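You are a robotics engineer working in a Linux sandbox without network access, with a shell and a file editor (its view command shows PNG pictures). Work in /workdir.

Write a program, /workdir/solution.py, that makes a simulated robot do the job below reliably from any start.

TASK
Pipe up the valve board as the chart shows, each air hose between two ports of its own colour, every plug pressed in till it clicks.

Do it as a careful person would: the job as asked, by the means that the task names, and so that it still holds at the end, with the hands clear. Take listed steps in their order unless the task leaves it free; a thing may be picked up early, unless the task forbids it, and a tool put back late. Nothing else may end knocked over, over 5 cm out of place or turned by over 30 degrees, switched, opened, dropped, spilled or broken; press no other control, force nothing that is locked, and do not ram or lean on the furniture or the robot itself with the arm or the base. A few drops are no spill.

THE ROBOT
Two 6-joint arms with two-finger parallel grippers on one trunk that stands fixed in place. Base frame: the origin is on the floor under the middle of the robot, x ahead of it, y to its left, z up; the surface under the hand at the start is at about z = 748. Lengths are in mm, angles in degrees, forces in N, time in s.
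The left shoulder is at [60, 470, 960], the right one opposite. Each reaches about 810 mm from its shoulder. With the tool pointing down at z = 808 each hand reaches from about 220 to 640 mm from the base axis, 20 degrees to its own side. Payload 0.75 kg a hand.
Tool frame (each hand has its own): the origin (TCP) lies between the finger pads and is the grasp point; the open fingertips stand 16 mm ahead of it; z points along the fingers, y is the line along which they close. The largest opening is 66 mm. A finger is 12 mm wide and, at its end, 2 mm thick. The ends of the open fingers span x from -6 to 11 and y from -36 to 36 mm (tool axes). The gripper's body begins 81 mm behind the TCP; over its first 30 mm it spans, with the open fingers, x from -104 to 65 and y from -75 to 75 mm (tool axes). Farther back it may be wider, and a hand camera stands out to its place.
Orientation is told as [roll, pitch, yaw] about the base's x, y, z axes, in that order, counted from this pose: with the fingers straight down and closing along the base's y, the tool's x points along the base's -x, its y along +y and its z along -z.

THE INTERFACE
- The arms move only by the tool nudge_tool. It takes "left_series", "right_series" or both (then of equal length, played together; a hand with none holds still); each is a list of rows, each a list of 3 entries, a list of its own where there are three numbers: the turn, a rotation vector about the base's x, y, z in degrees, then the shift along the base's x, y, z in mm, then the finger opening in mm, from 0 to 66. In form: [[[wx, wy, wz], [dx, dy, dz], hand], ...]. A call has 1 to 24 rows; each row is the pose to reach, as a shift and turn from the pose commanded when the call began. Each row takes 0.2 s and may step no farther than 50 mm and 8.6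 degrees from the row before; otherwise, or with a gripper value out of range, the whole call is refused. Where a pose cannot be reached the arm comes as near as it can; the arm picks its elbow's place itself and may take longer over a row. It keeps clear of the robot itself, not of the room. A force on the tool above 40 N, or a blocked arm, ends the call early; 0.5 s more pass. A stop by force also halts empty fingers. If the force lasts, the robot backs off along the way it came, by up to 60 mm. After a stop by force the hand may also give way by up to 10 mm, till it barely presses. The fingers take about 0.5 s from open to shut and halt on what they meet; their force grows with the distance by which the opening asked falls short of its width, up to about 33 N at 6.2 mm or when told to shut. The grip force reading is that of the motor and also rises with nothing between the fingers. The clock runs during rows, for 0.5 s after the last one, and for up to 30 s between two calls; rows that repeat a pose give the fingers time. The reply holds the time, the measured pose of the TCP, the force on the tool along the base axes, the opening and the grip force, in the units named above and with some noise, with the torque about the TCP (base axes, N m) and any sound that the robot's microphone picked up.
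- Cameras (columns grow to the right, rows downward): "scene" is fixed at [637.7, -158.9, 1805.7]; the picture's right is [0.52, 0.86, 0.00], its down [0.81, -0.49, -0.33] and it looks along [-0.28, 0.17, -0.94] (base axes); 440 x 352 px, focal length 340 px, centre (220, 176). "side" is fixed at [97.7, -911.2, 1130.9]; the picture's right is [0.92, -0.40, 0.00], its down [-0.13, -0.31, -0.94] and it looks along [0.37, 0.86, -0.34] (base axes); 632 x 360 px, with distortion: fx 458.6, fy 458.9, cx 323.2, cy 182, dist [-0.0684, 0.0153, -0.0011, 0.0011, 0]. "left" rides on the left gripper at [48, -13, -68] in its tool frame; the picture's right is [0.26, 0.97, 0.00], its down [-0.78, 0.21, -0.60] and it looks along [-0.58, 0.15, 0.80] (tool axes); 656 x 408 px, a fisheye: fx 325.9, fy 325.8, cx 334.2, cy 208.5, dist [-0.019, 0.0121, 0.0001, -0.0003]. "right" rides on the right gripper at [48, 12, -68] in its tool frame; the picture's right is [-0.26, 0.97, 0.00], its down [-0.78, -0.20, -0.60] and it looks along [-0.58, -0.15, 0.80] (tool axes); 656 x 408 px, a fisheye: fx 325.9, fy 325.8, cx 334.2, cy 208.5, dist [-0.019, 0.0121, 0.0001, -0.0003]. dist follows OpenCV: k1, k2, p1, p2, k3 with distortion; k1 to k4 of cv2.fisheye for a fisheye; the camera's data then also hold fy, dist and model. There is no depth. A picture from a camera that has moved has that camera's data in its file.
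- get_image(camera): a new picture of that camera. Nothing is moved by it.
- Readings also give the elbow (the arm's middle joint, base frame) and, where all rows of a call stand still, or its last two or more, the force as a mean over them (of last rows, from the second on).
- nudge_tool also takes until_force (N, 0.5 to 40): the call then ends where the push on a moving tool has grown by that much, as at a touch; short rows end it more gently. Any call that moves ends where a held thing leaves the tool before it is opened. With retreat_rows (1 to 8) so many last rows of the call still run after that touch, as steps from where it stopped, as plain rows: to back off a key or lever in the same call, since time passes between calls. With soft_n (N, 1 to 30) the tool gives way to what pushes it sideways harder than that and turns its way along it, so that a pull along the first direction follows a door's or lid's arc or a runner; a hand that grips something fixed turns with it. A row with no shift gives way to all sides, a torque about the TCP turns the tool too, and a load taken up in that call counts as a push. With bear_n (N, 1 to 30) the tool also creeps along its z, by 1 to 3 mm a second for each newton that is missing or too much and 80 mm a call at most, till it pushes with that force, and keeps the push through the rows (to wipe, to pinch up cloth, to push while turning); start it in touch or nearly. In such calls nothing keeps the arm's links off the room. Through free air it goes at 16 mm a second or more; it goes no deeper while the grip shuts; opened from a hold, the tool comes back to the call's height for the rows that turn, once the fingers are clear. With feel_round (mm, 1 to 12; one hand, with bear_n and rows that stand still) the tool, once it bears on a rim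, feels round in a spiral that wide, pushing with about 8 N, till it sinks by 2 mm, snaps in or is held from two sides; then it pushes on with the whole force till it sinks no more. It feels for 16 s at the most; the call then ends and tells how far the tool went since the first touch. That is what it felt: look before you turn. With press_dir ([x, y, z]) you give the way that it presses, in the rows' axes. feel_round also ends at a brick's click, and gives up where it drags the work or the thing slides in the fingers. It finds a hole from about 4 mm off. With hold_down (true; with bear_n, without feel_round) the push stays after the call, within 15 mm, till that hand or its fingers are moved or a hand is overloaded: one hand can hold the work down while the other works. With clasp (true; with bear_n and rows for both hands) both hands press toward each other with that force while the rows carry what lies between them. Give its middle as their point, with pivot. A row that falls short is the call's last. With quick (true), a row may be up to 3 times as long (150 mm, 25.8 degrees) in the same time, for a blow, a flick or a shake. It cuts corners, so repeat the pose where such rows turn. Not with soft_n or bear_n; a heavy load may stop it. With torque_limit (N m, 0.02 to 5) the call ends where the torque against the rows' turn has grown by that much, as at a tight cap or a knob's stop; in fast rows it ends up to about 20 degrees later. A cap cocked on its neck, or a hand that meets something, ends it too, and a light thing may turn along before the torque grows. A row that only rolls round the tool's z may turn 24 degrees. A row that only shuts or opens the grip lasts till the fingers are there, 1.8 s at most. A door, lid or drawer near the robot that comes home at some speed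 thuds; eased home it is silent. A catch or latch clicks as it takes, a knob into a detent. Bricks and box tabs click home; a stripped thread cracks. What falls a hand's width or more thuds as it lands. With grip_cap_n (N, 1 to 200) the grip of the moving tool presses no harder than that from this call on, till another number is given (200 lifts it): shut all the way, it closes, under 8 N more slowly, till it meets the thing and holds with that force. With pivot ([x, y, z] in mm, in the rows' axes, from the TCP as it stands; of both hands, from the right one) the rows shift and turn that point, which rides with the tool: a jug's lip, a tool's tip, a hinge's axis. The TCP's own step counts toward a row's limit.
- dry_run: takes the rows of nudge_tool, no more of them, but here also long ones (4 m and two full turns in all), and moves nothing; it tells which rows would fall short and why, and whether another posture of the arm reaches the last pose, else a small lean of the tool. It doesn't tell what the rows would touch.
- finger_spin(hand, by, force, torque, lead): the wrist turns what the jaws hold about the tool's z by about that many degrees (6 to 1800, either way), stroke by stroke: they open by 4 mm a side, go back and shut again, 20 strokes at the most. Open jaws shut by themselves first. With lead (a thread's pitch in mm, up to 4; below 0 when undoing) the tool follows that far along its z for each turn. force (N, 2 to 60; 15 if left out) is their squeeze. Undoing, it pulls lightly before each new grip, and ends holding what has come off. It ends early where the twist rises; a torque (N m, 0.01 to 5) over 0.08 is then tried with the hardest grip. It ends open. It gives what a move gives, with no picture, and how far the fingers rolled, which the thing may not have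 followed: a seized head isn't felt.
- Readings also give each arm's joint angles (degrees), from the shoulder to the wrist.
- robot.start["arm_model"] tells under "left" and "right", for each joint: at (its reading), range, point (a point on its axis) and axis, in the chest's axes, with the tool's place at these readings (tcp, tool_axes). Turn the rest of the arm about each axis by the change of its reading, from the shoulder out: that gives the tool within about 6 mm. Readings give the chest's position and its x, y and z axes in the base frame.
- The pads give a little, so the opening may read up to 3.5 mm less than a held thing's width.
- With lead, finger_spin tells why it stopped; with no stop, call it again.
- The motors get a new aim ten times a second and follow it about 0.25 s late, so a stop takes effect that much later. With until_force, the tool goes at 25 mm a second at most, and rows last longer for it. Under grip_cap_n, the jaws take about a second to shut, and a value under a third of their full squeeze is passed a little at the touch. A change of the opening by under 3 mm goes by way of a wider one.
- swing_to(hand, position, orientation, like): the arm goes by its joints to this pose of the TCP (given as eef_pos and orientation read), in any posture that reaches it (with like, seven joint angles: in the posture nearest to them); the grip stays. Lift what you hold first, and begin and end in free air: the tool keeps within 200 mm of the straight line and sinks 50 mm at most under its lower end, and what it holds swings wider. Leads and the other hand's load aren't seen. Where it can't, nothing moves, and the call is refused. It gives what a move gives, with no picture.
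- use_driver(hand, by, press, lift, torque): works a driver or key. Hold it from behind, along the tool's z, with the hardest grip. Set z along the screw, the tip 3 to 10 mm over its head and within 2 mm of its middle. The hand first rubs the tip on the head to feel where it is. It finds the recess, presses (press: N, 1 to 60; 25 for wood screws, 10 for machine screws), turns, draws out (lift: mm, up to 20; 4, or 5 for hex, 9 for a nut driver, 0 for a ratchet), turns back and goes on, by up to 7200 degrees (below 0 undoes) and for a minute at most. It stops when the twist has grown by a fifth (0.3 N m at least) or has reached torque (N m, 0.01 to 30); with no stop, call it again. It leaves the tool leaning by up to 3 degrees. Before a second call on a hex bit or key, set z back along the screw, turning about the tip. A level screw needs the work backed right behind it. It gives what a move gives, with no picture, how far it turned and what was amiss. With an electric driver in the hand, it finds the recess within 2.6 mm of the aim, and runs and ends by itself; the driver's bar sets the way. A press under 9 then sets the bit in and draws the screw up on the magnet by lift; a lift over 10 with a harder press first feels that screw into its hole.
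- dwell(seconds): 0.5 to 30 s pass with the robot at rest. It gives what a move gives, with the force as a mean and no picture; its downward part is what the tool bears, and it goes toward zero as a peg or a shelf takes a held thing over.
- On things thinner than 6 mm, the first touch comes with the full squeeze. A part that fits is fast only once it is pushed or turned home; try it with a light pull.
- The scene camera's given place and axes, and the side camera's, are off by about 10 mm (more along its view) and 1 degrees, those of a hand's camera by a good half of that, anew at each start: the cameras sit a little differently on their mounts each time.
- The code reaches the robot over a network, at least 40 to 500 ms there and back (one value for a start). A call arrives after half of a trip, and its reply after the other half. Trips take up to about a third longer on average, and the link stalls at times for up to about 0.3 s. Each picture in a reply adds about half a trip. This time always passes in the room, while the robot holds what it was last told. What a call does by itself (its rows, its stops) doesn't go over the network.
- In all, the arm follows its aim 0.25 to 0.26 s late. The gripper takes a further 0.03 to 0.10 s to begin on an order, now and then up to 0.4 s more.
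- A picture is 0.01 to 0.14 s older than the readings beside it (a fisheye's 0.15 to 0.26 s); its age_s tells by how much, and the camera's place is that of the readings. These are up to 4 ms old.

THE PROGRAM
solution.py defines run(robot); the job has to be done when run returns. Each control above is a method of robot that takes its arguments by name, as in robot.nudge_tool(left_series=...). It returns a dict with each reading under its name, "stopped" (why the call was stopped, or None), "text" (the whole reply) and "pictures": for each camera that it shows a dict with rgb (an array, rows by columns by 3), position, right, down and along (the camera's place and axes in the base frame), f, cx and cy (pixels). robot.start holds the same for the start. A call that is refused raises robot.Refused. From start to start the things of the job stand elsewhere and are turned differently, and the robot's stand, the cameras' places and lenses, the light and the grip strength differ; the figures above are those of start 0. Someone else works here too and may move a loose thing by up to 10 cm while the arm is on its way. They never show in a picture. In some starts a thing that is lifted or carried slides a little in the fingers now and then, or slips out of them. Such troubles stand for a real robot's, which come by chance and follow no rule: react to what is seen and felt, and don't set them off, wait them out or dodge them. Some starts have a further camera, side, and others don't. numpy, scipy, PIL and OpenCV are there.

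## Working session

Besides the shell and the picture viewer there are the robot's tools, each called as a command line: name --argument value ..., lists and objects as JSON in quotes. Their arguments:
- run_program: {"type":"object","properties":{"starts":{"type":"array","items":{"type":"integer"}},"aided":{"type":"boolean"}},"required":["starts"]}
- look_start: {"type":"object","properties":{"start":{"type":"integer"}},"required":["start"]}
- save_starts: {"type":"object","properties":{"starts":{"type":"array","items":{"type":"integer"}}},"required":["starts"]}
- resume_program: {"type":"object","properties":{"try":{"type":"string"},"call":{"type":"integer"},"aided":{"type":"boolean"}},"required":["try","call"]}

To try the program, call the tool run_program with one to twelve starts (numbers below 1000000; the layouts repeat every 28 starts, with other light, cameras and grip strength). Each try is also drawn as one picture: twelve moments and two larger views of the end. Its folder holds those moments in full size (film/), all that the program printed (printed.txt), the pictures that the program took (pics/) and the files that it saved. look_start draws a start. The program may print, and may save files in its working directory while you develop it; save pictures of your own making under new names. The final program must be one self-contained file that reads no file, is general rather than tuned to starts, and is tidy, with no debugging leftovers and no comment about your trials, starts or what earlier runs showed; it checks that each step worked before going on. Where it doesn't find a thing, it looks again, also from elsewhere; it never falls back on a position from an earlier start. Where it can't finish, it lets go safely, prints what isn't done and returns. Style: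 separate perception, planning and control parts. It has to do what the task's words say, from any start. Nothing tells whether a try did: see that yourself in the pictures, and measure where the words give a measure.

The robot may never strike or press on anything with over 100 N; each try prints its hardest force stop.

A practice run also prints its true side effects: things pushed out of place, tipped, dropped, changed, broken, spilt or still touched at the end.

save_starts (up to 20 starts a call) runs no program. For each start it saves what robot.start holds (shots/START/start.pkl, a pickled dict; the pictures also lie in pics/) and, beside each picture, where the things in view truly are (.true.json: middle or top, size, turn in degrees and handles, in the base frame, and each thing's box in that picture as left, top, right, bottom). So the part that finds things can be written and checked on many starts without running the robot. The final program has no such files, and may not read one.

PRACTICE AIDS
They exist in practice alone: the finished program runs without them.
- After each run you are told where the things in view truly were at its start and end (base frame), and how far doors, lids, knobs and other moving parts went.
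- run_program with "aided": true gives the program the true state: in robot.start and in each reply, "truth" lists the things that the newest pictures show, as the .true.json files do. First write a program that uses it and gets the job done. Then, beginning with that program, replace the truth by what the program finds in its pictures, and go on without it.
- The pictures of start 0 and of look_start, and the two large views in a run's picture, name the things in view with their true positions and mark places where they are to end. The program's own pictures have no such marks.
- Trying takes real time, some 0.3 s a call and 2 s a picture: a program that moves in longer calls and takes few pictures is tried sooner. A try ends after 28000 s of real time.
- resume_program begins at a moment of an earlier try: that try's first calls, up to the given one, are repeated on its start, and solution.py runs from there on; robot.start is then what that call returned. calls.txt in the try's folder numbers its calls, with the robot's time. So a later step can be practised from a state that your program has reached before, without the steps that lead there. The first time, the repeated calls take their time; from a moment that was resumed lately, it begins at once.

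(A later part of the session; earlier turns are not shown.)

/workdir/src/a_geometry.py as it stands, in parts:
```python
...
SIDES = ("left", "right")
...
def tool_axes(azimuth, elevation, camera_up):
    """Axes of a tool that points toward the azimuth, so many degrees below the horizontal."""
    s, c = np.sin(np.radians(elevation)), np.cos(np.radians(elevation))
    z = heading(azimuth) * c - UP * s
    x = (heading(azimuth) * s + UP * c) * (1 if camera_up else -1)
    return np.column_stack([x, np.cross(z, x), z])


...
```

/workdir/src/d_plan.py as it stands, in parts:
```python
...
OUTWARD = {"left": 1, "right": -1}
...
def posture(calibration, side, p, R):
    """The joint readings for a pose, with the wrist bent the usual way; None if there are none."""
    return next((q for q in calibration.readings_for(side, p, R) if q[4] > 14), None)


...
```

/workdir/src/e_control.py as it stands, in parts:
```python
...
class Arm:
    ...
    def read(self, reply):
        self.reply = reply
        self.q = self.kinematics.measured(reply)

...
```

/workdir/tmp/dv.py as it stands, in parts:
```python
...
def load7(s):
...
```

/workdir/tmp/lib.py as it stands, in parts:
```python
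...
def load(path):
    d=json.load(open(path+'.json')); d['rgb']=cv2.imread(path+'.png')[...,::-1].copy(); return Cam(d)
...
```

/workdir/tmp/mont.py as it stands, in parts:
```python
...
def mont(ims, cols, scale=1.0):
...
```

```bash
cd /workdir && cat src/d_plan.py src/e_control.py
```

```text
# ======================================================================================
# Planning
# ======================================================================================

# What stands on the board, in its axes: x from, x to, y from, y to, top.
BOARD_BOXES = np.array([
    (-250, 45, -185, 185, -47), (-42, 14, -155, 155, -19), (14, 42, -135, 90, -20),
    (-131, -99, 55, 155, -19), (-121, -109, 18, 55, -28), (-131, -99, -125, -25, -19), (-121, -109, -162, -125, -28),
    (-214, -182, -85, 15, -19), (-204, -192, -122, -85, -28), (-230, -180, 88, 152, -17), (-212, -184, 119, 148, 13),
] + [(x - 8, x + 8, y - 8, y + 8, 0) for x, y, _ in PORTS.values()], float)
SEATED_DEPTH = TIP_END - COLLAR_END
PLUG_STAND = COLLAR_END - FERRULE_END  # how far a seated plug stands over its port
GRIP_POINT = np.array([1.5, 0.0, 11.2])  # where a barrel's middle is to lie between the fingers
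SLANT = 55.0  # between the fingers and a held plug
FINGER_SPHERES = 28
OUTWARD = {"left": 1, "right": -1}


def hand_spheres(side, width):
    """The gripper as spheres in the tool's frame: x, y, z and radius; the fingers' come first."""
    spheres = []
    for sign, z in itertools.product((1, -1), (14.5, 8, 0, -10, -22, -38, -55)):
        radius = 1 + 0.165 * (16 - z)
        spheres += [(x, sign * (width / 2 + radius), z, radius)
                    for x in (-2 - 0.1 * (16 - z) + radius, 8 + 0.235 * (16 - z) - radius)]
    spheres += [(0, sign * (width / 2 + 12), -70, 20) for sign in (1, -1)]
    spheres += [(x, y, -94, 16) for x in (-16, 16) for y in (-58, -30, 0, 30, 58)]
    spheres += [(0, 0, z, 36) for z in (-125, -160, -195)]
    lens = -14 * OUTWARD[side]
    spheres += [(54, lens, -76, 16), (35, lens, -92, 10), (-80, 0, -100, 27), (-50, 0, -118, 18)]
    return np.array(spheres, float)


def box_distance(points, boxes):
    """Each point's distance from the nearest of the boxes, which stand on the table."""
    x, y, z = points.T[:, :, None]
    gaps = np.stack([np.maximum(boxes[:, 0] - x, x - boxes[:, 1]), np.maximum(boxes[:, 2] - y, y - boxes[:, 3]),
                     z - boxes[:, 4]])
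    return (np.linalg.norm(np.maximum(gaps, 0), axis=0) + np.minimum(gaps.max(axis=0), 0)).min(axis=1)


def arch(link):
    """Points along the hose that stands between two ports, in the board's axes."""
    a, b = (PORT_PLACE[port] + PLUG_STAND * UP for port in link)
    angle = np.linspace(0, np.pi, 27)[:, None]
    for height in np.arange(60, 200, 4.0):
        points = a + (b - a) * (1 - np.cos(angle)) / 2 + height * np.sin(angle) * UP
        if np.linalg.norm(np.diff(points, axis=0), axis=1).sum() > HOSE_LENGTH:
            break
    return points


class Room:
    """What the arms have to keep clear of."""

    def __init__(self, calibration):
        self.calibration = calibration
        self.seated = set()
        self.arches = {}
        self.arms = {}

    def spheres(self, side, q, width):
        """An arm as spheres in the base frame, with the plug that it holds."""
        p, R = self.calibration.tool(side, q)
        hand, held = hand_spheres(side, width), self.arms[side].held
        if held is not None:
            hand = np.vstack([np.r_[held.tip - TIP_RADIUS * held.axis, TIP_RADIUS], hand])
        _, _, elbow, _, wrist, _ = self.calibration.kinematics[side].chain(q)[2]
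        forearm = np.c_[np.linspace(wrist, elbow, 6)[1:], np.full(5, 38.0)]
        return np.vstack([np.c_[p + hand[:, :3] @ R.T, hand[:, 3]], forearm])

    def gaps(self, spheres):
        """Each sphere's distance from the table, the board with its seated plugs, and the chart."""
        points = self.calibration.to_board(spheres[:, :3])
        plugs = [(x - 7, x + 7, y - 7, y + 7, PLUG_STAND) for x, y, _ in map(PORTS.get, self.seated)]
        height = points[:, 2] + PORT_HEIGHT
        chart = np.max([75 + 0.3 * height - points[:, 0], np.abs(points[:, 1]) - 290, height - 300], axis=0)
        return np.min([box_distance(points, np.vstack([BOARD_BOXES] + plugs)), height, chart], axis=0) - spheres[:, 3]

    def hose_points(self):
        return self.calibration.from_board(np.vstack(list(self.arches.values()) + [[0, 0, -1e3]]))

    def hose_gap(self, spheres):
        return (np.linalg.norm(spheres[:, None, :3] - self.hose_points(), axis=-1).min(axis=1) - spheres[:, 3]).min()

    def crowding(self, spheres):
        """How much standing hose a hand pushes aside that comes down to this place."""
        offsets = self.hose_points()[:, None] - spheres[:, :3]
        offsets[..., 2] = np.minimum(offsets[..., 2], 0)
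        depth = (spheres[:, 3] + 10 - np.linalg.norm(offsets, axis=-1)).max(axis=1)
        return np.clip(depth / 15, 0, 1).sum()

    def clearance(self, postures, hoses=False):
        """The least room that the arms have in these postures; an arm without one stays where it is."""
        spheres = {side: self.spheres(side, postures.get(side, arm.q), arm.width) for side, arm in self.arms.items()}
        gaps = [self.gaps(spheres[side]).min() for side in postures]
        if hoses:
            gaps += [self.hose_gap(spheres[side]) for side in postures]
        return min(gaps + [apart(*spheres.values()) - 10])


def apart(a, b):
    return (np.linalg.norm(a[:, None, :3] - b[:, :3], axis=-1) - a[:, 3:] - b[:, 3]).min()


def joint_line(q0, q1, step=6.0):
    return list(np.linspace(q0, q1, int(np.abs(q1 - q0).max() / step) + 2)[1:])


def wrist_cost(q):
    """How awkward a posture is: near the wrist's singularity, or stretched, the arm is hard to steer."""
    return max(0, 30 - q[4]) ** 2 / 25 + max(0, abs(q[3]) - 100) / 6 + max(0, 25 - q[2]) / 2


def posture(calibration, side, p, R):
    """The joint readings for a pose, with the wrist bent the usual way; None if there are none."""
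    return next((q for q in calibration.readings_for(side, p, R) if q[4] > 14), None)


def raised(calibration, side, q, height):
    """A posture like this one with the tool so much higher, and nearer to the shoulder if need be."""
    p, R = calibration.tool(side, q)
    back = unit(calibration.kinematics[side].pivots[1] - p)
    for lean in (0, 0.3, 0.6):
        found = posture(calibration, side, p + height * (UP + lean * back), R)
        if found is not None and np.abs(found - q).max() < 70:
            return found
    return q + np.array([0, -height / 9, 0, 0, 0, 0])


def plan_route(room, goals, margin=25.0, tether=np.inf):
    """Waypoints (arms by joints) that take the arms to their goals clear of the room; None if there are none.

    The tether is how far apart the two tools may get on the way."""
    sides, calibration = list(goals), room.calibration
    q0, q1 = np.array([room.arms[side].q for side in sides]), np.array(list(goals.values()))

    def lifted(q, height):
        return np.array([raised(calibration, side, joints, height) for side, joints in zip(sides, q)]) if height else q

    def routes():
        for up, down in sorted(itertools.product((0, 60, 130, 220), repeat=2), key=sum):
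            a, b = lifted(q0, up), lifted(q1, down)
            yield [a, b, q1]
            if len(sides) == 2:
                for share in ([[0.7], [0.1]], [[0.1], [0.7]]):
                    yield [a, a + (b - a) * share, b, q1]

    def span(q):
        postures = dict(zip(sides, q))
        left, right = (calibration.tool(side, postures.get(side, arm.q))[0] for side, arm in room.arms.items())
        return np.linalg.norm(left - right)

    for hoses in (True, False):
        first, last = (room.clearance(dict(zip(sides, q)), hoses) for q in (q0, q1))
        for route in routes():
            path = [q for a, b in zip([q0] + route, route) for q in joint_line(a, b)]
            if all(room.clearance(dict(zip(sides, q)), hoses)
                   > min(margin, first - 2 + 0.3 * np.abs(q - q0).max(), last - 2 + 0.3 * np.abs(q - q1).max())
                   and (tether == np.inf or span(q) < tether) for q in path):
                return route
    return None


def grasp_axes(axis, approach, slant):
    """The tool's axes for a thing along this axis that lies at a slant to the fingers."""
    s, c = np.sin(np.radians(slant)), np.cos(np.radians(slant))
    x, z = s * axis - c * approach, c * axis + s * approach
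    return np.column_stack([x, np.cross(z, x), z])


def square_to(axis, direction):
    return unit(direction - (direction @ axis) * axis)


def plan_grasps(room, side, centre, axis, width, slants=(SLANT,), standoff=50.0):
    """Ways to grip a barrel or a piece of hose, the best first: cost, approach direction and slant."""
    calibration, grasps = room.calibration, []
    other = next(arm for name, arm in room.arms.items() if name != side)
    others = room.spheres(other.side, other.q, other.width)
    downward = square_to(axis, np.array([0.01, 0, -1]))
    for slant, roll in itertools.product(slants, range(-180, 180, 15)):
        approach = rot(axis * roll) @ downward
        R = grasp_axes(axis, approach, slant)
        near, far = (posture(calibration, side, centre - R @ GRIP_POINT - back * approach, R) for back in (0, standoff))
        if near is None or far is None or np.abs(near - far).max() > 45:
            continue
        spheres = room.spheres(side, near, width)
        gaps = np.minimum(room.gaps(spheres), room.gaps(room.spheres(side, far, width)))
        tips, body, between = gaps[:FINGER_SPHERES].min(), gaps[FINGER_SPHERES:].min(), apart(spheres, others)
        if tips > -3 and body > 3 and between > 12:
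            cost = wrist_cost(near) + wrist_cost(far) / 2 + room.crowding(spheres) + abs(slant - slants[0]) / 4
            cost += max(0, 1 - tips) + max(0, 12 - body) / 3 + max(0, 40 - between) / 6
            cost += 8 * abs(R[2, 1]) + np.abs(far - room.arms[side].q).max() / 60
            grasps.append((cost, approach, slant))
    return sorted(grasps, key=lambda grasp: grasp[0])


def upright(held, azimuth):
    """The tool's axes that stand a held plug on its tip, the fingers pointing toward the azimuth."""
    R = tool_axes(azimuth, 90 - np.degrees(np.arctan2(held.axis[0], held.axis[2])), camera_up=False)
    return rot_between(R @ held.axis, -UP) @ R


USUAL_HOLD = Plug(None, GRIP_POINT, [np.sin(np.radians(SLANT)), 0, np.cos(np.radians(SLANT))])


def plan_insertions(room, side, port, held=USUAL_HOLD):
    """The azimuths from which a hand can seat a plug in a port, the best first, with their costs."""
    calibration, found = room.calibration, []
    for azimuth in range(-140, 141, 10):
        R = upright(held, azimuth)
        seated, above = (posture(calibration, side, calibration.port(port) + height * UP - R @ held.tip, R)
                         for height in (-SEATED_DEPTH, 60))
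        if seated is None or above is None or np.abs(seated - above).max() > 45:
            continue
        spheres = room.spheres(side, seated, 24)[int(room.arms[side].held is not None):]
        gaps = room.gaps(spheres)
        tips, body = gaps[:FINGER_SPHERES].min(), gaps[FINGER_SPHERES:].min()
        if tips > 0 and body > 2:
            cost = wrist_cost(seated) + room.crowding(spheres) + max(0, 4 - tips) + max(0, 12 - body) / 2
            found.append((cost, azimuth))
    return sorted(found)


def viewing_posture(calibration, side, target, R, distance):
    """The joint readings at which a hand's camera sees a point just beyond its fingertips; None if out of reach."""
    spot = calibration.seat(side)[0] * [1, 0.5, 1] + distance * unit([-0.4, 0, 0.92])
    return posture(calibration, side, target - R @ spot, R)


# ======================================================================================
# Control: the arms
# ======================================================================================

class Trouble(Exception):
    """A step didn't work."""


class Arm:
    """Moves one arm to true poses, making up for its calibration and for its joints' friction and sag."""

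    COMPLIANCE = np.array([0.5, 0.23, 0.25, 0.8, 0.42, 0.8])  # degrees for each N m

    def __init__(self, robot, side, room):
        self.robot, self.side, self.room, self.calibration = robot, side, room, room.calibration
        self.kinematics = self.calibration.kinematics[side]
        self.width = 66.0
        self.held = None  # the plug that it holds or that hangs just below its fingers, in the tool's frame
        self.by_hose = False
        self.heard = ""
        self.read(robot.start)
        self.command = self.q.copy()
        room.arms[side] = self

    def read(self, reply):
        self.reply = reply
        self.q = self.kinematics.measured(reply)

    @property
    def pose(self):
        return self.calibration.tool(self.side, self.q)

    @property
    def opening(self):
        return self.reply[self.side + "_width"]

    @property
    def other(self):
        return next(arm for arm in self.room.arms.values() if arm is not self)

    def posture(self, p, R):
        return posture(self.calibration, self.side, p, R)

    def wake(self):
        """Makes the commanded pose a known one."""
        p, R = self.kinematics.pose(self.q)
        orientation = Rotation.from_matrix(R @ np.diag([-1.0, 1.0, -1.0])).as_euler("xyz", degrees=True)
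        self.command = self.kinematics.refine(self.q, p + 15 * UP, R)
        self.read(self.robot.swing_to(hand=self.side, position=(p + 15 * UP).tolist(), orientation=orientation.tolist()))

    def _lag_band(self, q):
        """By how much each joint's command leads its reading when it turns backward, and when forward."""
        p, R, pivots, hinges = self.kinematics.chain(q)
        loads = ((1, (pivots[1] + pivots[2]) / 2, 9.8), (2, (pivots[2] + pivots[4]) / 2, 7.8), (5, p - 110 * R[:, 2], 8.8))
        torque = np.zeros(6)
        for last, centre, weight in loads:
            torque[:last + 1] += np.sum(hinges * np.cross(centre - pivots, -UP * weight), axis=1)[:last + 1] / 1000
        low = np.array([0, -0.32, -0.2, -0.8, -0.4, 0]) * torque - [0.12, 0, 0.02, 0.2, 0.22, 0.2]
        high = np.array([0, -0.033, -0.08, -0.8, -0.4, 0]) * torque + [0.12, 0, 0.37, 0.2, 0.16, 0.2]
        return np.minimum(low, high), np.maximum(low, high)

    def commands(self, path):
        """The commands that make the joints follow this path."""
        q, lag, commands = self.q, self.command - self.q, []
        for goal in path:
            low, high = self._lag_band(goal)
            share, lag = np.clip((goal - q) / 0.12, -1, 1), np.clip(lag, low, high)
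            lag = lag + np.abs(share) * (np.where(share > 0, high, low) - lag)
            q = goal
            commands.append(q + lag)
        return commands

    def pushing(self, p, R, force, point):
        """The command under which the tool, held at a pose, pushes with this force at a point of its frame."""
        q = self.calibration.readings_for(self.side, p, R, self.q)
        jacobian, (low, high) = self.kinematics.jacobian(q), self._lag_band(q)
        torque = (np.degrees(jacobian[:3]).T @ force + jacobian[3:].T @ np.cross(R @ point, force)) / 1000
        return q + (low + high) / 2 + (high - low) / 2 * np.clip(torque / 0.3, -1, 1) + self.COMPLIANCE * torque

    def straight(self, p, R=None, step=12.0):
        """The joint path that takes the tool straight to a true pose, so many mm to the row."""
        p0, R0 = self.pose
        turn = np.zeros(3) if R is None else rotvec(R @ R0.T)
        count = int(max(np.linalg.norm(p - p0) / step, np.linalg.norm(turn) / 5)) + 1
        path = [self.q]
        for share in np.arange(1, count + 1) / count:
            path.append(self.calibration.readings_for(self.side, p0 + share * (p - p0), rot(share * turn) @ R0, path[-1]))
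            if not self.kinematics.allows(path[-1], 1) or np.abs(path[-1] - path[-2]).max() > 25:
                raise Trouble(f"the {self.side} arm can't go straight there")
        return path[1:]

    def send(self, commands, width=None, hold=0):
        self.width = self.width if width is None else float(width)
        play({self: commands}, hold)

    def line(self, p, R=None, width=None, step=12.0, hold=0):
        self.send(self.commands(self.straight(p, R, step)), width, hold)

    def travel(self, q, width=None, **options):
        self.width = self.width if width is None else float(width)
        travel({self: q}, **options)

    def grip(self, width, rows=3):
        self.send([self.command] * rows, width)

    def look(self):
        """A picture from this hand's camera, at rest."""
        camera = self.calibration.view(self.side, self.robot.get_image(camera=self.side)["pictures"][self.side], self.q)
        camera.width = self.opening
        return camera


def row_count(arms, q0, q1):
    """How many rows of full length it takes the arms from one set of joint angles to the next."""
    counts = [np.abs(q1 - q0).max() / 12]
    for arm, a, b in zip(arms, q0, q1):
        (p0, R0), (p1, R1) = arm.kinematics.pose(a), arm.kinematics.pose(b)
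        counts += [np.linalg.norm(p1 - p0) / 44, np.linalg.norm(rotvec(R1 @ R0.T)) / 7.8]
    return max(counts)


def play(commands, hold=0):
    """Plays the arms' joint commands as rows; raises Trouble if the robot stops or a hand loses its hold."""
    arms = list(commands)
    rows = [np.array([arm.command for arm in arms])]
    for row in np.stack(list(commands.values()), axis=1):
        rows += list(np.linspace(rows[-1], row, int(row_count(arms, rows[-1], row)) + 2)[1:])
    rows = np.array(rows[1:] + rows[-1:] * hold)
    everyone = list(arms[0].room.arms.values())
    for arm in arms:
        arm.heard = ""
    for chunk in np.array_split(rows, -(-len(rows) // 24)):
        series = {}
        for arm, path in zip(arms, np.swapaxes(chunk, 0, 1)):
            p0, R0 = arm.kinematics.pose(arm.command)
            series[arm.side + "_series"] = [[rotvec(R @ R0.T).tolist(), (p - p0).tolist(), arm.width]
                                            for p, R in map(arm.kinematics.pose, path)]
            arm.command = path[-1]
        reply = arms[0].robot.nudge_tool(**series)
        halted = reply["stopped"] or "commanded pose is now" in reply["text"]
        for arm in everyone:
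            arm.read(reply)
            arm.heard += " ".join(line for line in reply["text"].splitlines() if line.startswith("heard"))
            if halted and arm in arms:
                arm.command = arm.q.copy()
        lost = [arm for arm in everyone if arm.held is not None and arm.opening < (2 if arm.by_hose else 8)]
        for arm in lost:
            arm.held = None
        if lost or halted:
            raise Trouble(f"the {lost[0].side} hand lost its hold" if lost else reply["stopped"] or "a move fell short")


def travel(goals, speed=0.85, hold=0, **limits):
    """Takes arms to postures together, by a planned route and gently at both ends."""
    arms = list(goals)
    if any(q is None for q in goals.values()):
        raise Trouble("a pose is out of reach")
    route = plan_route(arms[0].room, {arm.side: q for arm, q in goals.items()}, **limits)
    if route is None:
        raise Trouble("there is no clear way")
    corners = [np.array([arm.q for arm in arms])] + route
    fine = np.array(corners[:1] + [q for a, b in zip(corners, corners[1:]) for q in joint_line(a, b, 4.0)])
    along = np.r_[0, np.cumsum([row_count(arms, a, b) + 1e-6 for a, b in zip(fine, fine[1:])])]
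    pace = np.ones(int(along[-1] / speed + 1.3) + (along[-1] > 1.5 * speed))
    pace[[0, -1]] = 0.4
    path = interp1d(along / along[-1], fine, axis=0)(np.minimum(np.cumsum(pace) / pace.sum(), 1))
    play({arm: arm.commands(path[:, k]) for k, arm in enumerate(arms)}, hold)
```

```bash
cd /workdir && cat src/x_dev.py src/x_exp1.py src/x_exp2.py tmp/dv.py tmp/fake.py tmp/mont.py
```

```text
# ---- development only ----
import pickle, time
np.set_printoptions(precision=2,suppress=True,linewidth=200)
class Spy:
    def __init__(s,robot): s.r=robot; s.start=robot.start; s.Refused=robot.Refused; s.log=[]; s.n=0; s.f=open('log.txt','w'); s.truth=robot.start.get('truth'); s.t=0; s.marks=[]
    def __getattr__(s,name):
        def call(**kw):
            r=getattr(s.r,name)(**kw); s.n+=1; s.t=r.get('time_s',s.t)
            if r.get('truth'): s.truth=r['truth']
            s.log.append((name,kw,r))
            if 'text' in r and name!='get_image':
                extra=[l for l in r['text'].split('\n') if l and not l.startswith(('left','right','chest','time_s','stops so far'))]
                if extra: s.say('   TEXT',extra)
            return r
        return call
    def say(s,*a): print('[%d %.0fs]'%(s.n,s.t),*a,file=s.f,flush=True)
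    def mark(s,tag,**d): s.marks.append((s.n,tag,pickle.loads(pickle.dumps(d))))
    def dump(s): pickle.dump((s.start,s.log,s.marks),open('log.pkl','wb'))
def things(robot,name):
    t=robot.truth; t=t['things'] if isinstance(t,dict) else t
    return [x for x in t if name in x['name']]
TOUR=[((-90,60,170),-30,80,False),((-60,70,100),-60,60,True),((-80,70,100),-100,55,True),((-130,40,70),-90,42,False),((-150,10,70),-10,42,False),((-70,60,80),-25,42,False)]
def park(arm):
    sg=1 if arm.side=='left' else -1
    arm.travel(postures(arm.calibration,arm.side,np.array([300,sg*360,1000.]),tool_axes(-sg*40,75,False))[0])
def setup(robot):
    K={s:Kinematics(robot.start,s) for s in SIDES}; C=Calibration(robot.start,K); room=Room(C)
    A={s:Arm(robot,s,room) for s in SIDES}
    V={s:C.view(s,robot.start['pictures'][s],A[s].q) for s in SIDES}
    C.set_board(find_board(V['right']))
    for s in('right','left'): C.learn(V[s],PORTS)
    for s in SIDES: A[s].wake()
    park(A['left'])
    for s in('right','left'):
        a=A[s]; sg=1 if s=='left' else -1
        for (x,y,z),az,el,up in TOUR:
            q=postures(C,s,C.from_board([x,sg*y,z]),tool_axes(sg*az,el,up))
            if not q: robot.say('no posture',s,x,y); continue
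            try: a.travel(q[0],hold=3)
            except Trouble as e: robot.say('trouble',e); continue
            v=C.learn(a.look(),PORTS); robot.say(s,len(v.ports),'qerr',a.q-q[0])
        park(a)
    robot.say(C.x[:4],C.x[4:21],C.x[21:]); robot.mark('cal',x=C.x,cov=C.cov)
    return C,room,A
def run(robot):
    robot=Spy(robot)
    try: exp(robot)
    finally: robot.dump()
def exp(robot):
    C,room,A=setup(robot); a=A['left']; say=robot.say
    tr=[t for t in robot.start['truth']['things'] if t['name']=='yellow hose plug' and t['centre'][1]>0] if isinstance(robot.start['truth'],dict) else [t for t in robot.start['truth'] if t['name']=='yellow hose plug' and t['centre'][1]>0]
    key=int(round(robot.start['left_eef_pos'][0]*10))%4
    t=sorted(tr,key=lambda t:t['centre'][0])[-(key%2)]
    az=t['yaw']-90; ax=heading(az); c=np.array(t['centre'])-5*ax; say('plug',t,'table',C.table_z)
    R=tool_axes(az,55,True); G=np.array([1.5,0,11.2]); p=c-R@G
    a.travel(postures(C,'left',p+UP*60,R)[0],width=30,hold=2); a.look()
    a.line(p+UP*15,R,hold=2); robot.mark('pre',c=c,ax=ax,q=a.q); a.look()
    for h in(8,4,1,-1,-3):
        a.line(p+UP*h,R,step=3); say('h',h,a.pose[0]-p,rotvec(a.pose[1]@R.T),a.opening,a.reply['left_finger_force'],a.reply['left_contact_force'])
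    a.grip(0,rows=4); P,Rm=a.pose; say('grip',P-p,a.opening,a.reply['left_finger_force']); a.look()
    g=Rm.T@(c-P); g[1]=0; d=Rm.T@ax; d[1]=0; d=unit(d); tip=g+24*d; say('in hand',g,d); robot.mark('grip',g=g,d=d,q=a.q)
    a.line(P+UP*120,Rm,step=25,hold=2); a.look()
    name,azi=[('1B',-60),('DOOR B',-80),('SHUTTLE B',-30),('1B',-20)][key]
    R=tool_axes(azi,36,False); R=rot_between(R@d,-UP)@R
    port=C.port(name); say(name,azi,'port',port)
    a.travel(postures(C,'left',port+UP*110-R@tip,R)[0],speed=0.8)
    def at(h,off=np.zeros(3),**kw):
        st=a.line(port+UP*h+off-R@tip,R,**kw); P,Rm=a.pose
        say('at',h,off[:2],'tip',P+Rm@tip-port,'tilt',(Rm@d*57.3)[:2],'F',a.reply['left_contact_force'],'w',a.opening,st); return P+Rm@tip-port
    at(30); at(14,step=5,hold=3); v=C.learn(a.look(),PORTS); P,Rm=a.pose
    local=P+Rm@(v.tool[1].T@(C.port(name)-v.tool[0])); say('ports',v.ports,'moved',C.port(name)-port,'local',local-C.port(name),robot.truth); port=local
    for k in range(3):
        a.send([a.command]*2); say('rest',a.q,a.pose[0]+a.pose[1]@tip-port)
    f=heading(azi); s=np.cross(UP,f)
    for off in(2*f,-2*f,2*s,-2*s,3.5*f,-3.5*f,0*f):
        at(8,off,step=4); at(4,off,step=2); at(2,off,step=2); at(-2,off,step=2); e=at(-5,off,step=2); robot.mark('probe',off=off,e=e); a.look()
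        if off.any(): at(8,off,step=4)
    for h in(-8,-11,-14,-17,-20,-24,-28,-32):
        at(h,step=2); 
        if 'click' in a.reply['text'] or a.reply['stopped']: break
    a.look(); say(robot.truth)
    at(-9,step=3); at(-5,step=3); at(-1,step=3); a.look(); at(-9,step=3)
    a.grip(30); a.look(); P,Rm=a.pose
    a.line(P-Rm[:,2]*50,Rm,hold=3); a.look(); say(robot.truth)
    a.line(P-Rm[:,2]*110+UP*30,Rm,width=66,hold=5); a.look(); say(robot.truth)
    for c in('side','scene'): robot.get_image(camera=c)
    say(robot.truth)
    b=A['right']; b.travel(postures(C,'right',port+[-40,-130,70],tool_axes(70,45,False))[0],hold=3); b.look(); say(robot.truth)
def run(robot):
    import os; print('can read',os.path.exists('/workdir/runs/007_start2/log.pkl'),os.getcwd())
    robot=Spy(robot)
    try: exp(robot)
    finally: robot.dump()
COMP=np.array([0.5,0.23,0.25,0.8,0.42,0.8])
def exp(robot):
    say=robot.say
    K={s:Kinematics(S['start'],s) for s in SIDES}; C=Calibration(S['start'],K); C.x=S['marks']['cal']['x']; C.cov=S['marks']['cal']['cov']; room=Room(C)
    A={s:Arm(robot,s,room) for s in SIDES}
    for s in SIDES: A[s].command=K[s].refine(A[s].q,*S['cmd'][s],rounds=6)
    a=A['left']; a.width=0
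    g,d=S['marks']['grip']['g'],S['marks']['grip']['d']; tip=g+24*d
    R=tool_axes(S['az'],36,False); R=rot_between(R@d,-UP)@R; port=C.port(S['name'])+np.array([1.0,-0.5,0])
    def tell(tag,look=False):
        if look: a.look()
        P,Rm=a.pose; t=[(np.array(t['centre'])-port,t['tilt']) for t in robot.truth if 'plug' in t['name'] and np.linalg.norm(np.array(t['centre'])-port)<45]
        say(tag,'tip',P+Rm@tip-port,'grip',(P+Rm@g-port)[:2],'F',a.reply['left_contact_force'],'w',a.opening,'lag',a.command-a.q,t)
    for h in(3,-2,-5): a.line(port+UP*h-R@tip,R,step=2); tell(h,h==-5)
    P,Rm=a.pose; base=P+Rm@tip; band=a.command-a.q; 
    for F in(3,6,9,12,15,18,21,24,27,30,33):
        P,Rm=a.pose; base[2]=(P+Rm@tip)[2]-1
        q=C.readings_for('left',base-R@tip,R,a.q); J=K['left'].jacobian(q)
        f=np.array([0,0,-F]); tau=(np.degrees(J[:3]).T@f+J[3:].T@np.cross(R@tip,f))/1000
        low,high=a._lag_band(q); lag=np.where(tau>0,high,low)*np.minimum(1,np.abs(tau)/0.3)+(low+high)/2*(1-np.minimum(1,np.abs(tau)/0.3))
        st=a.send([q+lag+COMP*tau]*2); tell(F,F%6==0)
        if st or 'click' in a.reply['text']: break
    tell('end',True)
    for h in(-9,-5,-1,3): a.line(port+UP*h-R@tip,R,step=3); tell(h)
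    a.line(port+UP*-9-R@tip,R,step=3); a.grip(30); tell('open',True)
# dev helpers
import pickle,numpy as np,cv2,sys,glob,json,os
sys.path.insert(0,'/workdir/tmp'); from mont import mont
np.set_printoptions(precision=2,suppress=True,linewidth=200)
for f in('a_geometry.py','b_board.py','c_plugs.py','d_plan.py'):
    if os.path.exists('/workdir/src/'+f): exec(compile(open('/workdir/src/'+f).read(),f,'exec'))
def load7(s):
    start,log,marks=pickle.load(open(f'/workdir/runs/007_start{s}/log.pkl','rb'))
    K={k:Kinematics(start,k) for k in SIDES}; C=Calibration(start,K); M={t:d for k,t,d in marks}; C.x=M['cal']['x']; C.cov=M['cal']['cov']
    V={}; last=start
    for i,(n,kw,r) in enumerate(log):
        if n!='get_image': last=r
        elif kw['camera'] in SIDES:
            c=kw['camera']; v=C.view(c,r['pictures'][c],K[c].measured(last)); v.width=last[c+'_width']; v.truth=r['truth']; V[i+1]=v
    return C,V,M,{t:k for k,t,d in marks}
def rectify(v,c,a,s=(-25,30),t=12,k=12):
    n=unit(np.cross(a,c-v.p)); S,T=np.meshgrid(np.arange(s[1],s[0],-1/k),np.arange(-t,t,1/k),indexing='ij')
    px=v.project(c+S[...,None]*a+T[...,None]*n).astype(np.float32)
    return cv2.remap(v.rgb,px[...,0],px[...,1],cv2.INTER_CUBIC)[...,::-1].copy()
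def draw(v,plugs,mask=True):
    im=v.rgb[...,::-1].copy()
    if mask:
        m=unhidden(v,v.p+400*v.ray(np.stack(np.meshgrid(np.arange(656),np.arange(408)),-1))); e=cv2.Canny((m*255).astype(np.uint8),50,100)>0; im[e]=(255,0,255)
    for p in plugs:
        pts,_,col=plug_edges(v,p.centre,p.axis)
        for x,k in zip(v.project(pts),col): cv2.circle(im,tuple(np.round(x*8).astype(int)),6,(255,255,255) if k else (0,0,0),-1,cv2.LINE_AA,3)
        x=v.project(p.tip+5*p.axis); cv2.putText(im,'%.2f'%p.score,(int(x[0]),int(x[1])),0,0.4,(0,255,255),1)
    return im
def unpack(d):
    v=Camera.__new__(Camera); v.__dict__.update(d['d']); v.rgb=cv2.imdecode(d['png'],1); v.cache={}; return v
# kinematic stand-in for the robot, to catch programming errors
import pickle,sys,os,numpy as np
from scipy.spatial.transform import Rotation
class Fake:
    class Refused(Exception): pass
    def __init__(s,st,G):
        s.start=pickle.load(open(f'/workdir/shots/{st}/start.pkl','rb')); s.G=G; s.K={k:G['Kinematics'](s.start,k) for k in('left','right')}
        import json; th={}
        for c in('scene','side','left','right'):
            for t in json.load(open(f'/workdir/shots/{st}/pics/000_{c}.true.json'))['things']: th[str(t['centre'])]=t
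        s.start['truth']=list(th.values())
        s.q={k:s.K[k].measured(s.start) for k in s.K}; s.cmd={k:s.K[k].pose(s.q[k]) for k in s.K}; s.w={k:66 for k in s.K}; s.t=0
        s.seat={}
        for k in s.K:
            c=G['Camera'](s.start['pictures'][k]); p,R=s.K[k].pose(s.q[k]); s.seat[k]=(R.T@(c.p-p),R.T@c.R)
    def reply(s):
        r=dict(s.start); r['time_s']=s.t; r['text']=''; r['pictures']={}
        for k in s.K:
            p,R=s.K[k].pose(s.q[k]); r[k+'_eef_pos']=p.tolist(); r[k+'_orientation']=Rotation.from_matrix(R@np.diag([-1.,1,-1])).as_euler('xyz',degrees=True).tolist(); r[k+'_joint angles']=np.insert(s.q[k],2,0).tolist(); r[k+'_width']=max(12.7,s.w[k])
        return r
    def set(s,k,p,R):
        q=s.K[k].refine(s.q[k],p,R,rounds=8); s.cmd[k]=(p,R); s.qc=q
        lo=np.array([-.12,-2.6,-.7,-.2,-.2,-.2]); hi=np.array([.12,-.26,.1,.2,.2,.2]); s.q[k]=q-np.clip(q-s.q[k],lo,hi)
    def swing_to(s,hand,position,orientation):
        s.set(hand,np.array(position),Rotation.from_euler('xyz',orientation,degrees=True).as_matrix()@np.diag([-1.,1,-1])); s.t+=1; return s.reply()
    def nudge_tool(s,**kw):
        for k in s.K:
            rows=kw.get(k+'_series')
            if not rows: continue
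            assert len(rows)<=24; p0,R0=s.cmd[k]
            for w,d,g in rows:
                p,R=p0+d,s.G['rot'](w)@R0
                assert np.linalg.norm(p-s.cmd[k][0])<50 and np.linalg.norm(s.G['rotvec'](R@s.cmd[k][1].T))<8.6
                s.set(k,p,R); s.w[k]=g
            s.t+=0.5+0.2*len(rows)
        return s.reply()
    def get_image(s,camera):
        d=dict(s.start['pictures'][camera])
        if camera in s.K:
            p,R=s.K[camera].pose(s.q[camera]); cp,cR=p+R@s.seat[camera][0],R@s.seat[camera][1]; d.update(position=cp,right=cR[:,0],down=cR[:,1],along=cR[:,2],rgb=d['rgb']*0)
        return {'pictures':{camera:d}}
if __name__=='__main__':
    G={}; exec(compile(open('/workdir/solution.py').read(),'solution.py','exec'),G); os.chdir('/tmp')
    for st in sys.argv[1:]: G['run'](Fake(int(st),G))
import sys, cv2, numpy as np
def mont(ims, cols, scale=1.0):
    ims=[cv2.resize(i,None,fx=scale,fy=scale,interpolation=cv2.INTER_CUBIC if scale>1 else cv2.INTER_AREA) for i in ims]
    h=max(i.shape[0] for i in ims); w=max(i.shape[1] for i in ims)
    rows=(len(ims)+cols-1)//cols
    out=np.zeros((rows*h,cols*w,3),np.uint8)
    for k,i in enumerate(ims):
        if i.ndim==2: i=cv2.cvtColor(i,cv2.COLOR_GRAY2BGR)
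        r,c=divmod(k,cols); out[r*h:r*h+i.shape[0],c*w:c*w+i.shape[1]]=i
    return out
if __name__=='__main__':
    out,cols,scale=sys.argv[1],int(sys.argv[2]),float(sys.argv[3])
    cv2.imwrite(out,mont([cv2.imread(f) for f in sys.argv[4:]],cols,scale))
```

View /workdir/start0/pics/000_scene.png

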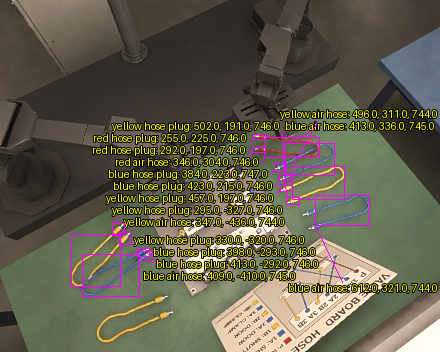

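```bash
cd /workdir && python3 tmp/mont.py tmp/a.png 2 1 shots/0/pics/000_right.png shots/0/pics/000_left.png shots/0/pics/000_side.png shots/3/pics/000_left.png; python3 - <<'E'
import json,glob,numpy as np
for s in range(28):
    th={}
    for f in glob.glob(f'/workdir/shots/{s}/pics/000_*.true.json'):
        for t in json.load(open(f))['things']: th[str(t['centre'])]=t
    b=np.load('/workdir/tmp/boards.npy')[s]
    pl=[t for t in th.values() if 'plug' in t['name']]
    L=sorted([t for t in pl if t['centre'][1]>b[1]],key=lambda t:t['centre'][0]); R=sorted([t for t in pl if t['centre'][1]<b[1]],key=lambda t:t['centre'][0])
    f=lambda t:'%s(%d,%d,%d)'%(t['name'][0],t['centre'][0],t['centre'][1],(t['yaw']-90+180)%360-180)
    if s%3==0: print(s,b.round(0),'L',*map(f,L),'R',*map(f,R))
E
```

```text
0 [529. -62. 795.  -0.] L r(255,225,-129) r(292,197,-127) b(384,223,-100) b(423,215,-95) y(457,197,-98) y(502,191,-98) R y(295,-327,-74) y(330,-320,-71) b(398,-293,-94) b(413,-292,-84)
3 [516. -34. 795.  -0.] L r(248,236,-122) r(294,209,-124) b(367,211,113) b(393,220,122) y(469,232,-101) y(514,224,-101) R y(332,-336,-83) y(377,-331,-83) b(419,-313,-77) b(464,-303,-77)
6 [527.  -7. 795.   0.] L r(289,270,-71) r(332,285,-71) b(361,218,-83) y(397,286,-88) b(407,224,-84) y(443,288,-88) R y(257,-217,-111) y(300,-234,-111) b(407,-231,-86) b(453,-228,-86)
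9 [527. -38. 795.   1.] L r(286,167,-84) r(331,171,-84) b(369,178,-84) b(387,183,-103) y(502,219,-36) y(535,254,-38) R y(293,-328,128) y(330,-320,85) b(422,-269,-107) b(467,-286,-108)
12 [531. -36. 795.   1.] L r(274,187,-88) r(320,188,-88) b(372,183,-91) b(417,182,-91) y(471,217,-93) y(517,215,-93) R y(275,-320,-60) y(314,-296,-60) b(426,-293,-82) b(457,-289,-78)
15 [530. -33. 795.   2.] L r(263,209,-114) r(305,190,-114) b(375,198,-101) b(413,184,-104) y(471,172,-95) y(516,168,-97) R y(316,-322,-90) y(362,-321,-90) b(439,-286,124) b(466,-279,107)
18 [540. -38. 795.  -0.] L r(259,198,-79) r(304,207,-79) b(356,177,-80) b(402,185,-80) y(451,176,-70) y(494,191,-70) R y(257,-293,-103) y(302,-303,-103) b(417,-278,-81) b(461,-273,-81)
21 [529.  44. 795.  -1.] L r(291,291,-97) r(336,286,-97) b(380,326,-98) b(425,319,-98) y(462,285,-90) y(508,285,-90) R y(296,-193,-81) y(341,-185,-80) b(421,-217,-64) b(463,-197,-64)
24 [ 583. -108.  795.    3.] L r(322,116,-82) r(367,122,-82) b(407,133,-97) b(453,127,-97) y(499,181,-93) y(545,179,-93) R y(314,-319,-104) y(359,-330,-104) b(457,-384,-92) b(503,-385,-92)
27 [524. -47. 795.  -0.] L r(271,190,-88) r(317,191,-88) b(362,177,-88) b(408,179,-88) y(457,212,-74) y(501,225,-74) R y(280,-350,-46) y(351,-299,-61) b(461,-300,-114) b(476,-310,-100)
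```

View /workdir/tmp/a.png

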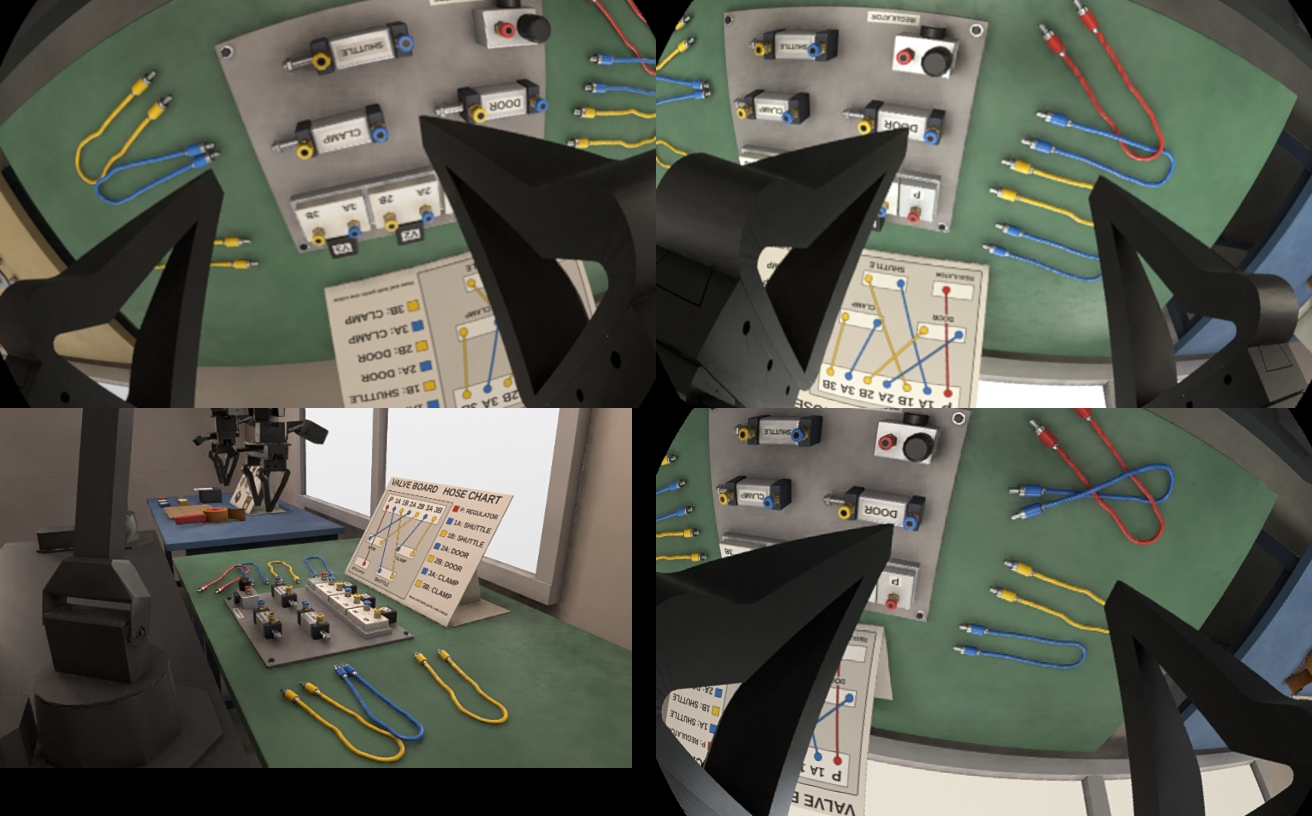

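```bash
cd /workdir && ls runs/007_start0 runs/007_start0/film | head -40; python3 - <<'E'
import glob,cv2,sys
sys.path.insert(0,'/workdir/tmp'); from mont import mont
ims=[]
for s in (0,2,5,10,13):
    f=sorted(glob.glob(f'/workdir/runs/007_start{s}/pics/*_scene.png'))[-1]
    im=cv2.imread(f)[90:330,130:420]; ims.append(cv2.resize(im,None,fx=1.6,fy=1.6,interpolation=cv2.INTER_CUBIC))
    f=sorted(glob.glob(f'/workdir/runs/007_start{s}/film/*'))[-1]; print(cv2.imread(f).shape)
cv2.imwrite('/workdir/tmp/a.png',mont(ims,3))
E
```

```text
runs/007_start0:
calls.txt
film
film.png
log.pkl
log.txt
pics
printed.txt
solution.py

runs/007_start0/film:
00_0s.png
01_19s.png
02_34s.png
03_56s.png
04_69s.png
05_87s.png
06_99s.png
07_117s.png
08_131s.png
09_156s.png
10_174s.png
11_190s.png
(400, 640, 3)
(400, 640, 3)
(400, 640, 3)
(400, 640, 3)
(400, 640, 3)
```

View /workdir/tmp/a.png

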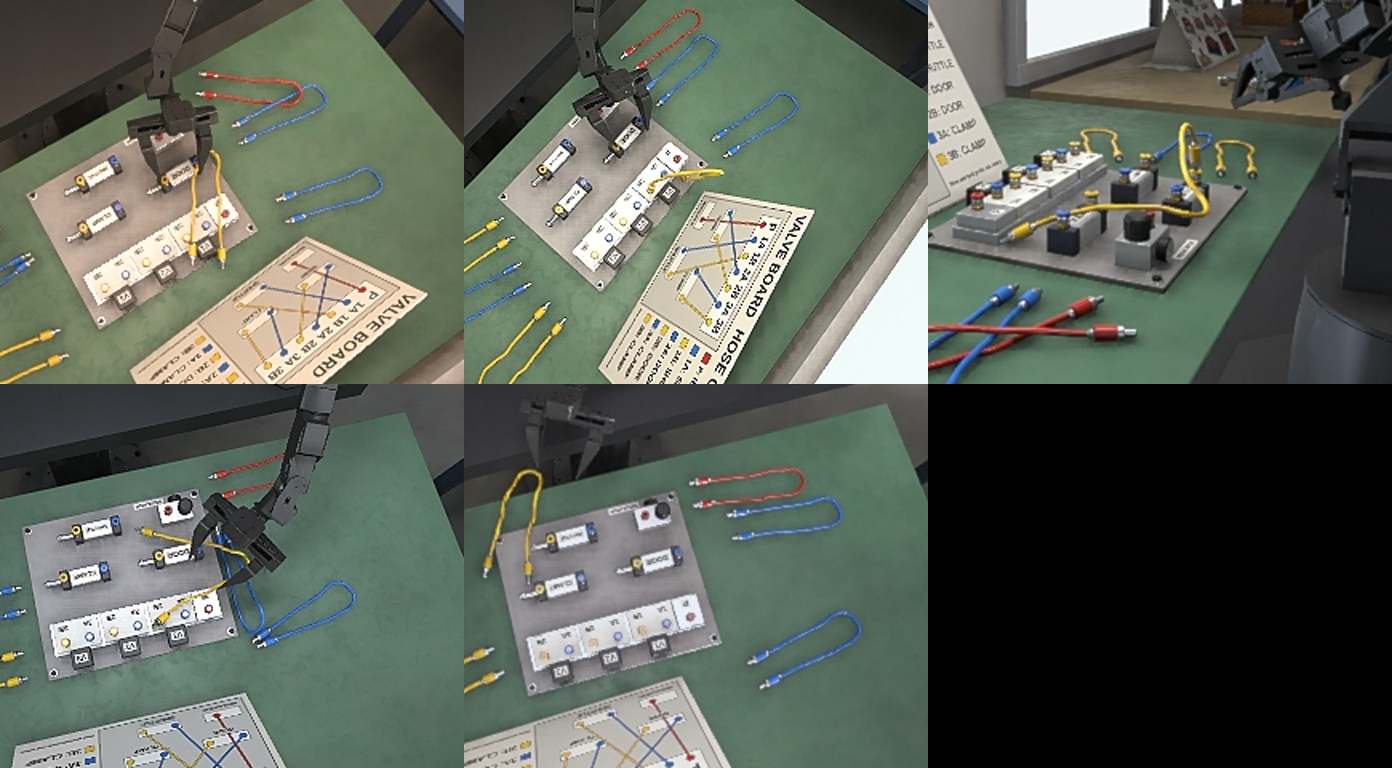

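```bash
cd /workdir && cat > tmp/r1.py <<'E'
exec(open('/workdir/tmp/dv.py').read())
C,V,M,N=load7(0)
K=C.kinematics['left']; print(K.limits.T, K.pivots, K.tcp)
for side in SIDES:
  sg=OUTWARD[side]
  for el in (35,45,55):
    for p in ((380,150,1260),(350,150,1280),(330,100,1260),(380,100,1240),(330,180,1320)):
        out=[]
        for az in (-90,-70,-50,-30):
            q=posture(C,side,np.array(p)*[1,sg,1],tool_axes(sg*az,el,False)); out.append('-' if q is None else '%d/%d/%d/%d'%(q[2],q[3],q[4],q[5]))
        print(side,el,p,out)
  for p in ((300,200),(450,200),(600,200),(680,250),(450,320)):
    out=[]
    for az in (-120,-90,-70):
        q=posture(C,side,np.array([p[0],sg*p[1],755.]),tool_axes(sg*az,55,True)); out.append('-' if q is None else '%d/%d/%d/%d'%(q[2],q[3],q[4],q[5]))
    print(side,'pick',p,out)
E
python3 tmp/r1.py
```

```text
[[-175. -104.    2. -175. -105. -175.]
 [ 175.   70.  178.  175.  126.  175.]] [[  60.    469.9   912.2 ]
 [  60.    469.9   960.2 ]
 [ 119.51  469.92 1260.25]
 [ 119.52  469.93 1460.27]
 [ 119.53  469.9  1560.32]
 [ 119.59  469.82 1665.03]] [ 119.44  469.81 1760.03]
left 35 (380, 150, 1260) ['62/47/86/-53', '73/33/69/-35', '77/8/58/-6', '76/-21/62/27']
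left 35 (350, 150, 1280) ['62/46/87/-49', '72/30/70/-30', '76/3/62/-1', '74/-24/67/30']
left 35 (330, 100, 1260) ['66/42/78/-46', '75/23/63/-23', '76/-5/58/9', '72/-31/68/39']
left 35 (380, 100, 1240) ['61/45/79/-51', '72/29/62/-31', '76/1/54/0', '72/-26/61/34']
left 35 (330, 180, 1320) ['55/48/94/-45', '65/31/79/-28', '69/4/71/-1', '67/-23/76/26']
left 45 (380, 150, 1260) ['48/38/96/-45', '60/24/82/-28', '64/5/74/-4', '63/-15/77/22']
left 45 (350, 150, 1280) ['48/37/97/-42', '59/22/84/-24', '62/2/78/0', '60/-18/82/24']
left 45 (330, 100, 1260) ['53/32/89/-38', '61/16/78/-18', '63/-3/74/7', '59/-23/81/32']
left 45 (380, 100, 1240) ['47/35/90/-42', '58/20/77/-24', '62/1/71/1', '59/-18/76/27']
left 45 (330, 180, 1320) ['38/40/106/-37', '50/24/93/-22', '54/3/88/0', '52/-17/91/21']
left 55 (380, 150, 1260) ['28/30/110/-38', '43/18/97/-23', '48/4/92/-2', '46/-10/94/18']
left 55 (350, 150, 1280) ['27/30/112/-35', '41/17/100/-19', '45/2/96/0', '43/-13/99/20']
left 55 (330, 100, 1260) ['33/25/104/-32', '44/12/95/-14', '46/-2/92/6', '41/-17/97/27']
left 55 (380, 100, 1240) ['21/28/108/-34', '40/15/94/-19', '44/0/90/1', '40/-13/93/22']
left 55 (330, 180, 1320) ['-', '26/19/112/-17', '33/2/107/0', '30/-13/110/17']
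left pick (300, 200) ['121/57/45/44', '134/93/31/37', '139/131/25/23']
left pick (450, 200) ['86/40/62/58', '102/58/41/67', '111/75/27/69']
left pick (600, 200) ['-', '54/39/62/89', '69/43/43/100']
left pick (680, 250) ['-', '-', '-']
left pick (450, 320) ['94/36/65/46', '109/54/47/54', '119/72/34/54']
right 35 (380, 150, 1260) ['62/46/84/-55', '73/31/67/-37', '77/6/57/-8', '76/-22/60/25']
right 35 (350, 150, 1280) ['62/45/85/-51', '72/28/69/-32', '76/2/60/-2', '73/-26/66/28']
right 35 (330, 100, 1260) ['66/40/76/-48', '75/21/61/-25', '76/-7/56/7', '72/-32/66/37']
right 35 (380, 100, 1240) ['61/43/77/-52', '72/27/61/-33', '75/0/53/0', '72/-27/59/32']
right 35 (330, 180, 1320) ['55/46/93/-46', '65/29/77/-30', '69/3/69/-3', '67/-25/74/24']
right 45 (380, 150, 1260) ['48/36/94/-47', '60/23/80/-30', '64/4/73/-6', '63/-16/75/20']
right 45 (350, 150, 1280) ['48/35/95/-44', '59/21/82/-26', '62/1/77/-2', '60/-19/80/22']
right 45 (330, 100, 1260) ['53/31/87/-40', '61/15/76/-20', '63/-5/73/5', '59/-24/80/30']
right 45 (380, 100, 1240) ['47/33/89/-44', '58/19/75/-26', '62/0/69/0', '59/-20/74/25']
right 45 (330, 180, 1320) ['38/38/104/-39', '50/22/92/-24', '54/2/86/-2', '52/-19/89/19']
right 55 (380, 150, 1260) ['27/29/109/-40', '43/16/96/-25', '48/2/90/-4', '46/-12/92/16']
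right 55 (350, 150, 1280) ['26/28/111/-36', '41/15/99/-21', '45/0/94/-1', '42/-14/97/18']
right 55 (330, 100, 1260) ['33/24/103/-34', '44/10/93/-16', '46/-4/91/4', '41/-18/96/25']
right 55 (380, 100, 1240) ['20/26/107/-36', '39/13/92/-21', '44/0/88/0', '40/-15/92/20']
right 55 (330, 180, 1320) ['-', '25/17/111/-19', '32/1/106/-2', '29/-15/109/15']
right pick (300, 200) ['121/55/43/42', '134/91/29/35', '140/129/23/21']
right pick (450, 200) ['86/39/60/56', '103/56/39/65', '111/73/25/67']
right pick (600, 200) ['-', '54/38/60/87', '70/42/41/98']
right pick (680, 250) ['-', '-', '-']
right pick (450, 320) ['94/34/63/44', '110/52/45/52', '119/71/32/53']
```

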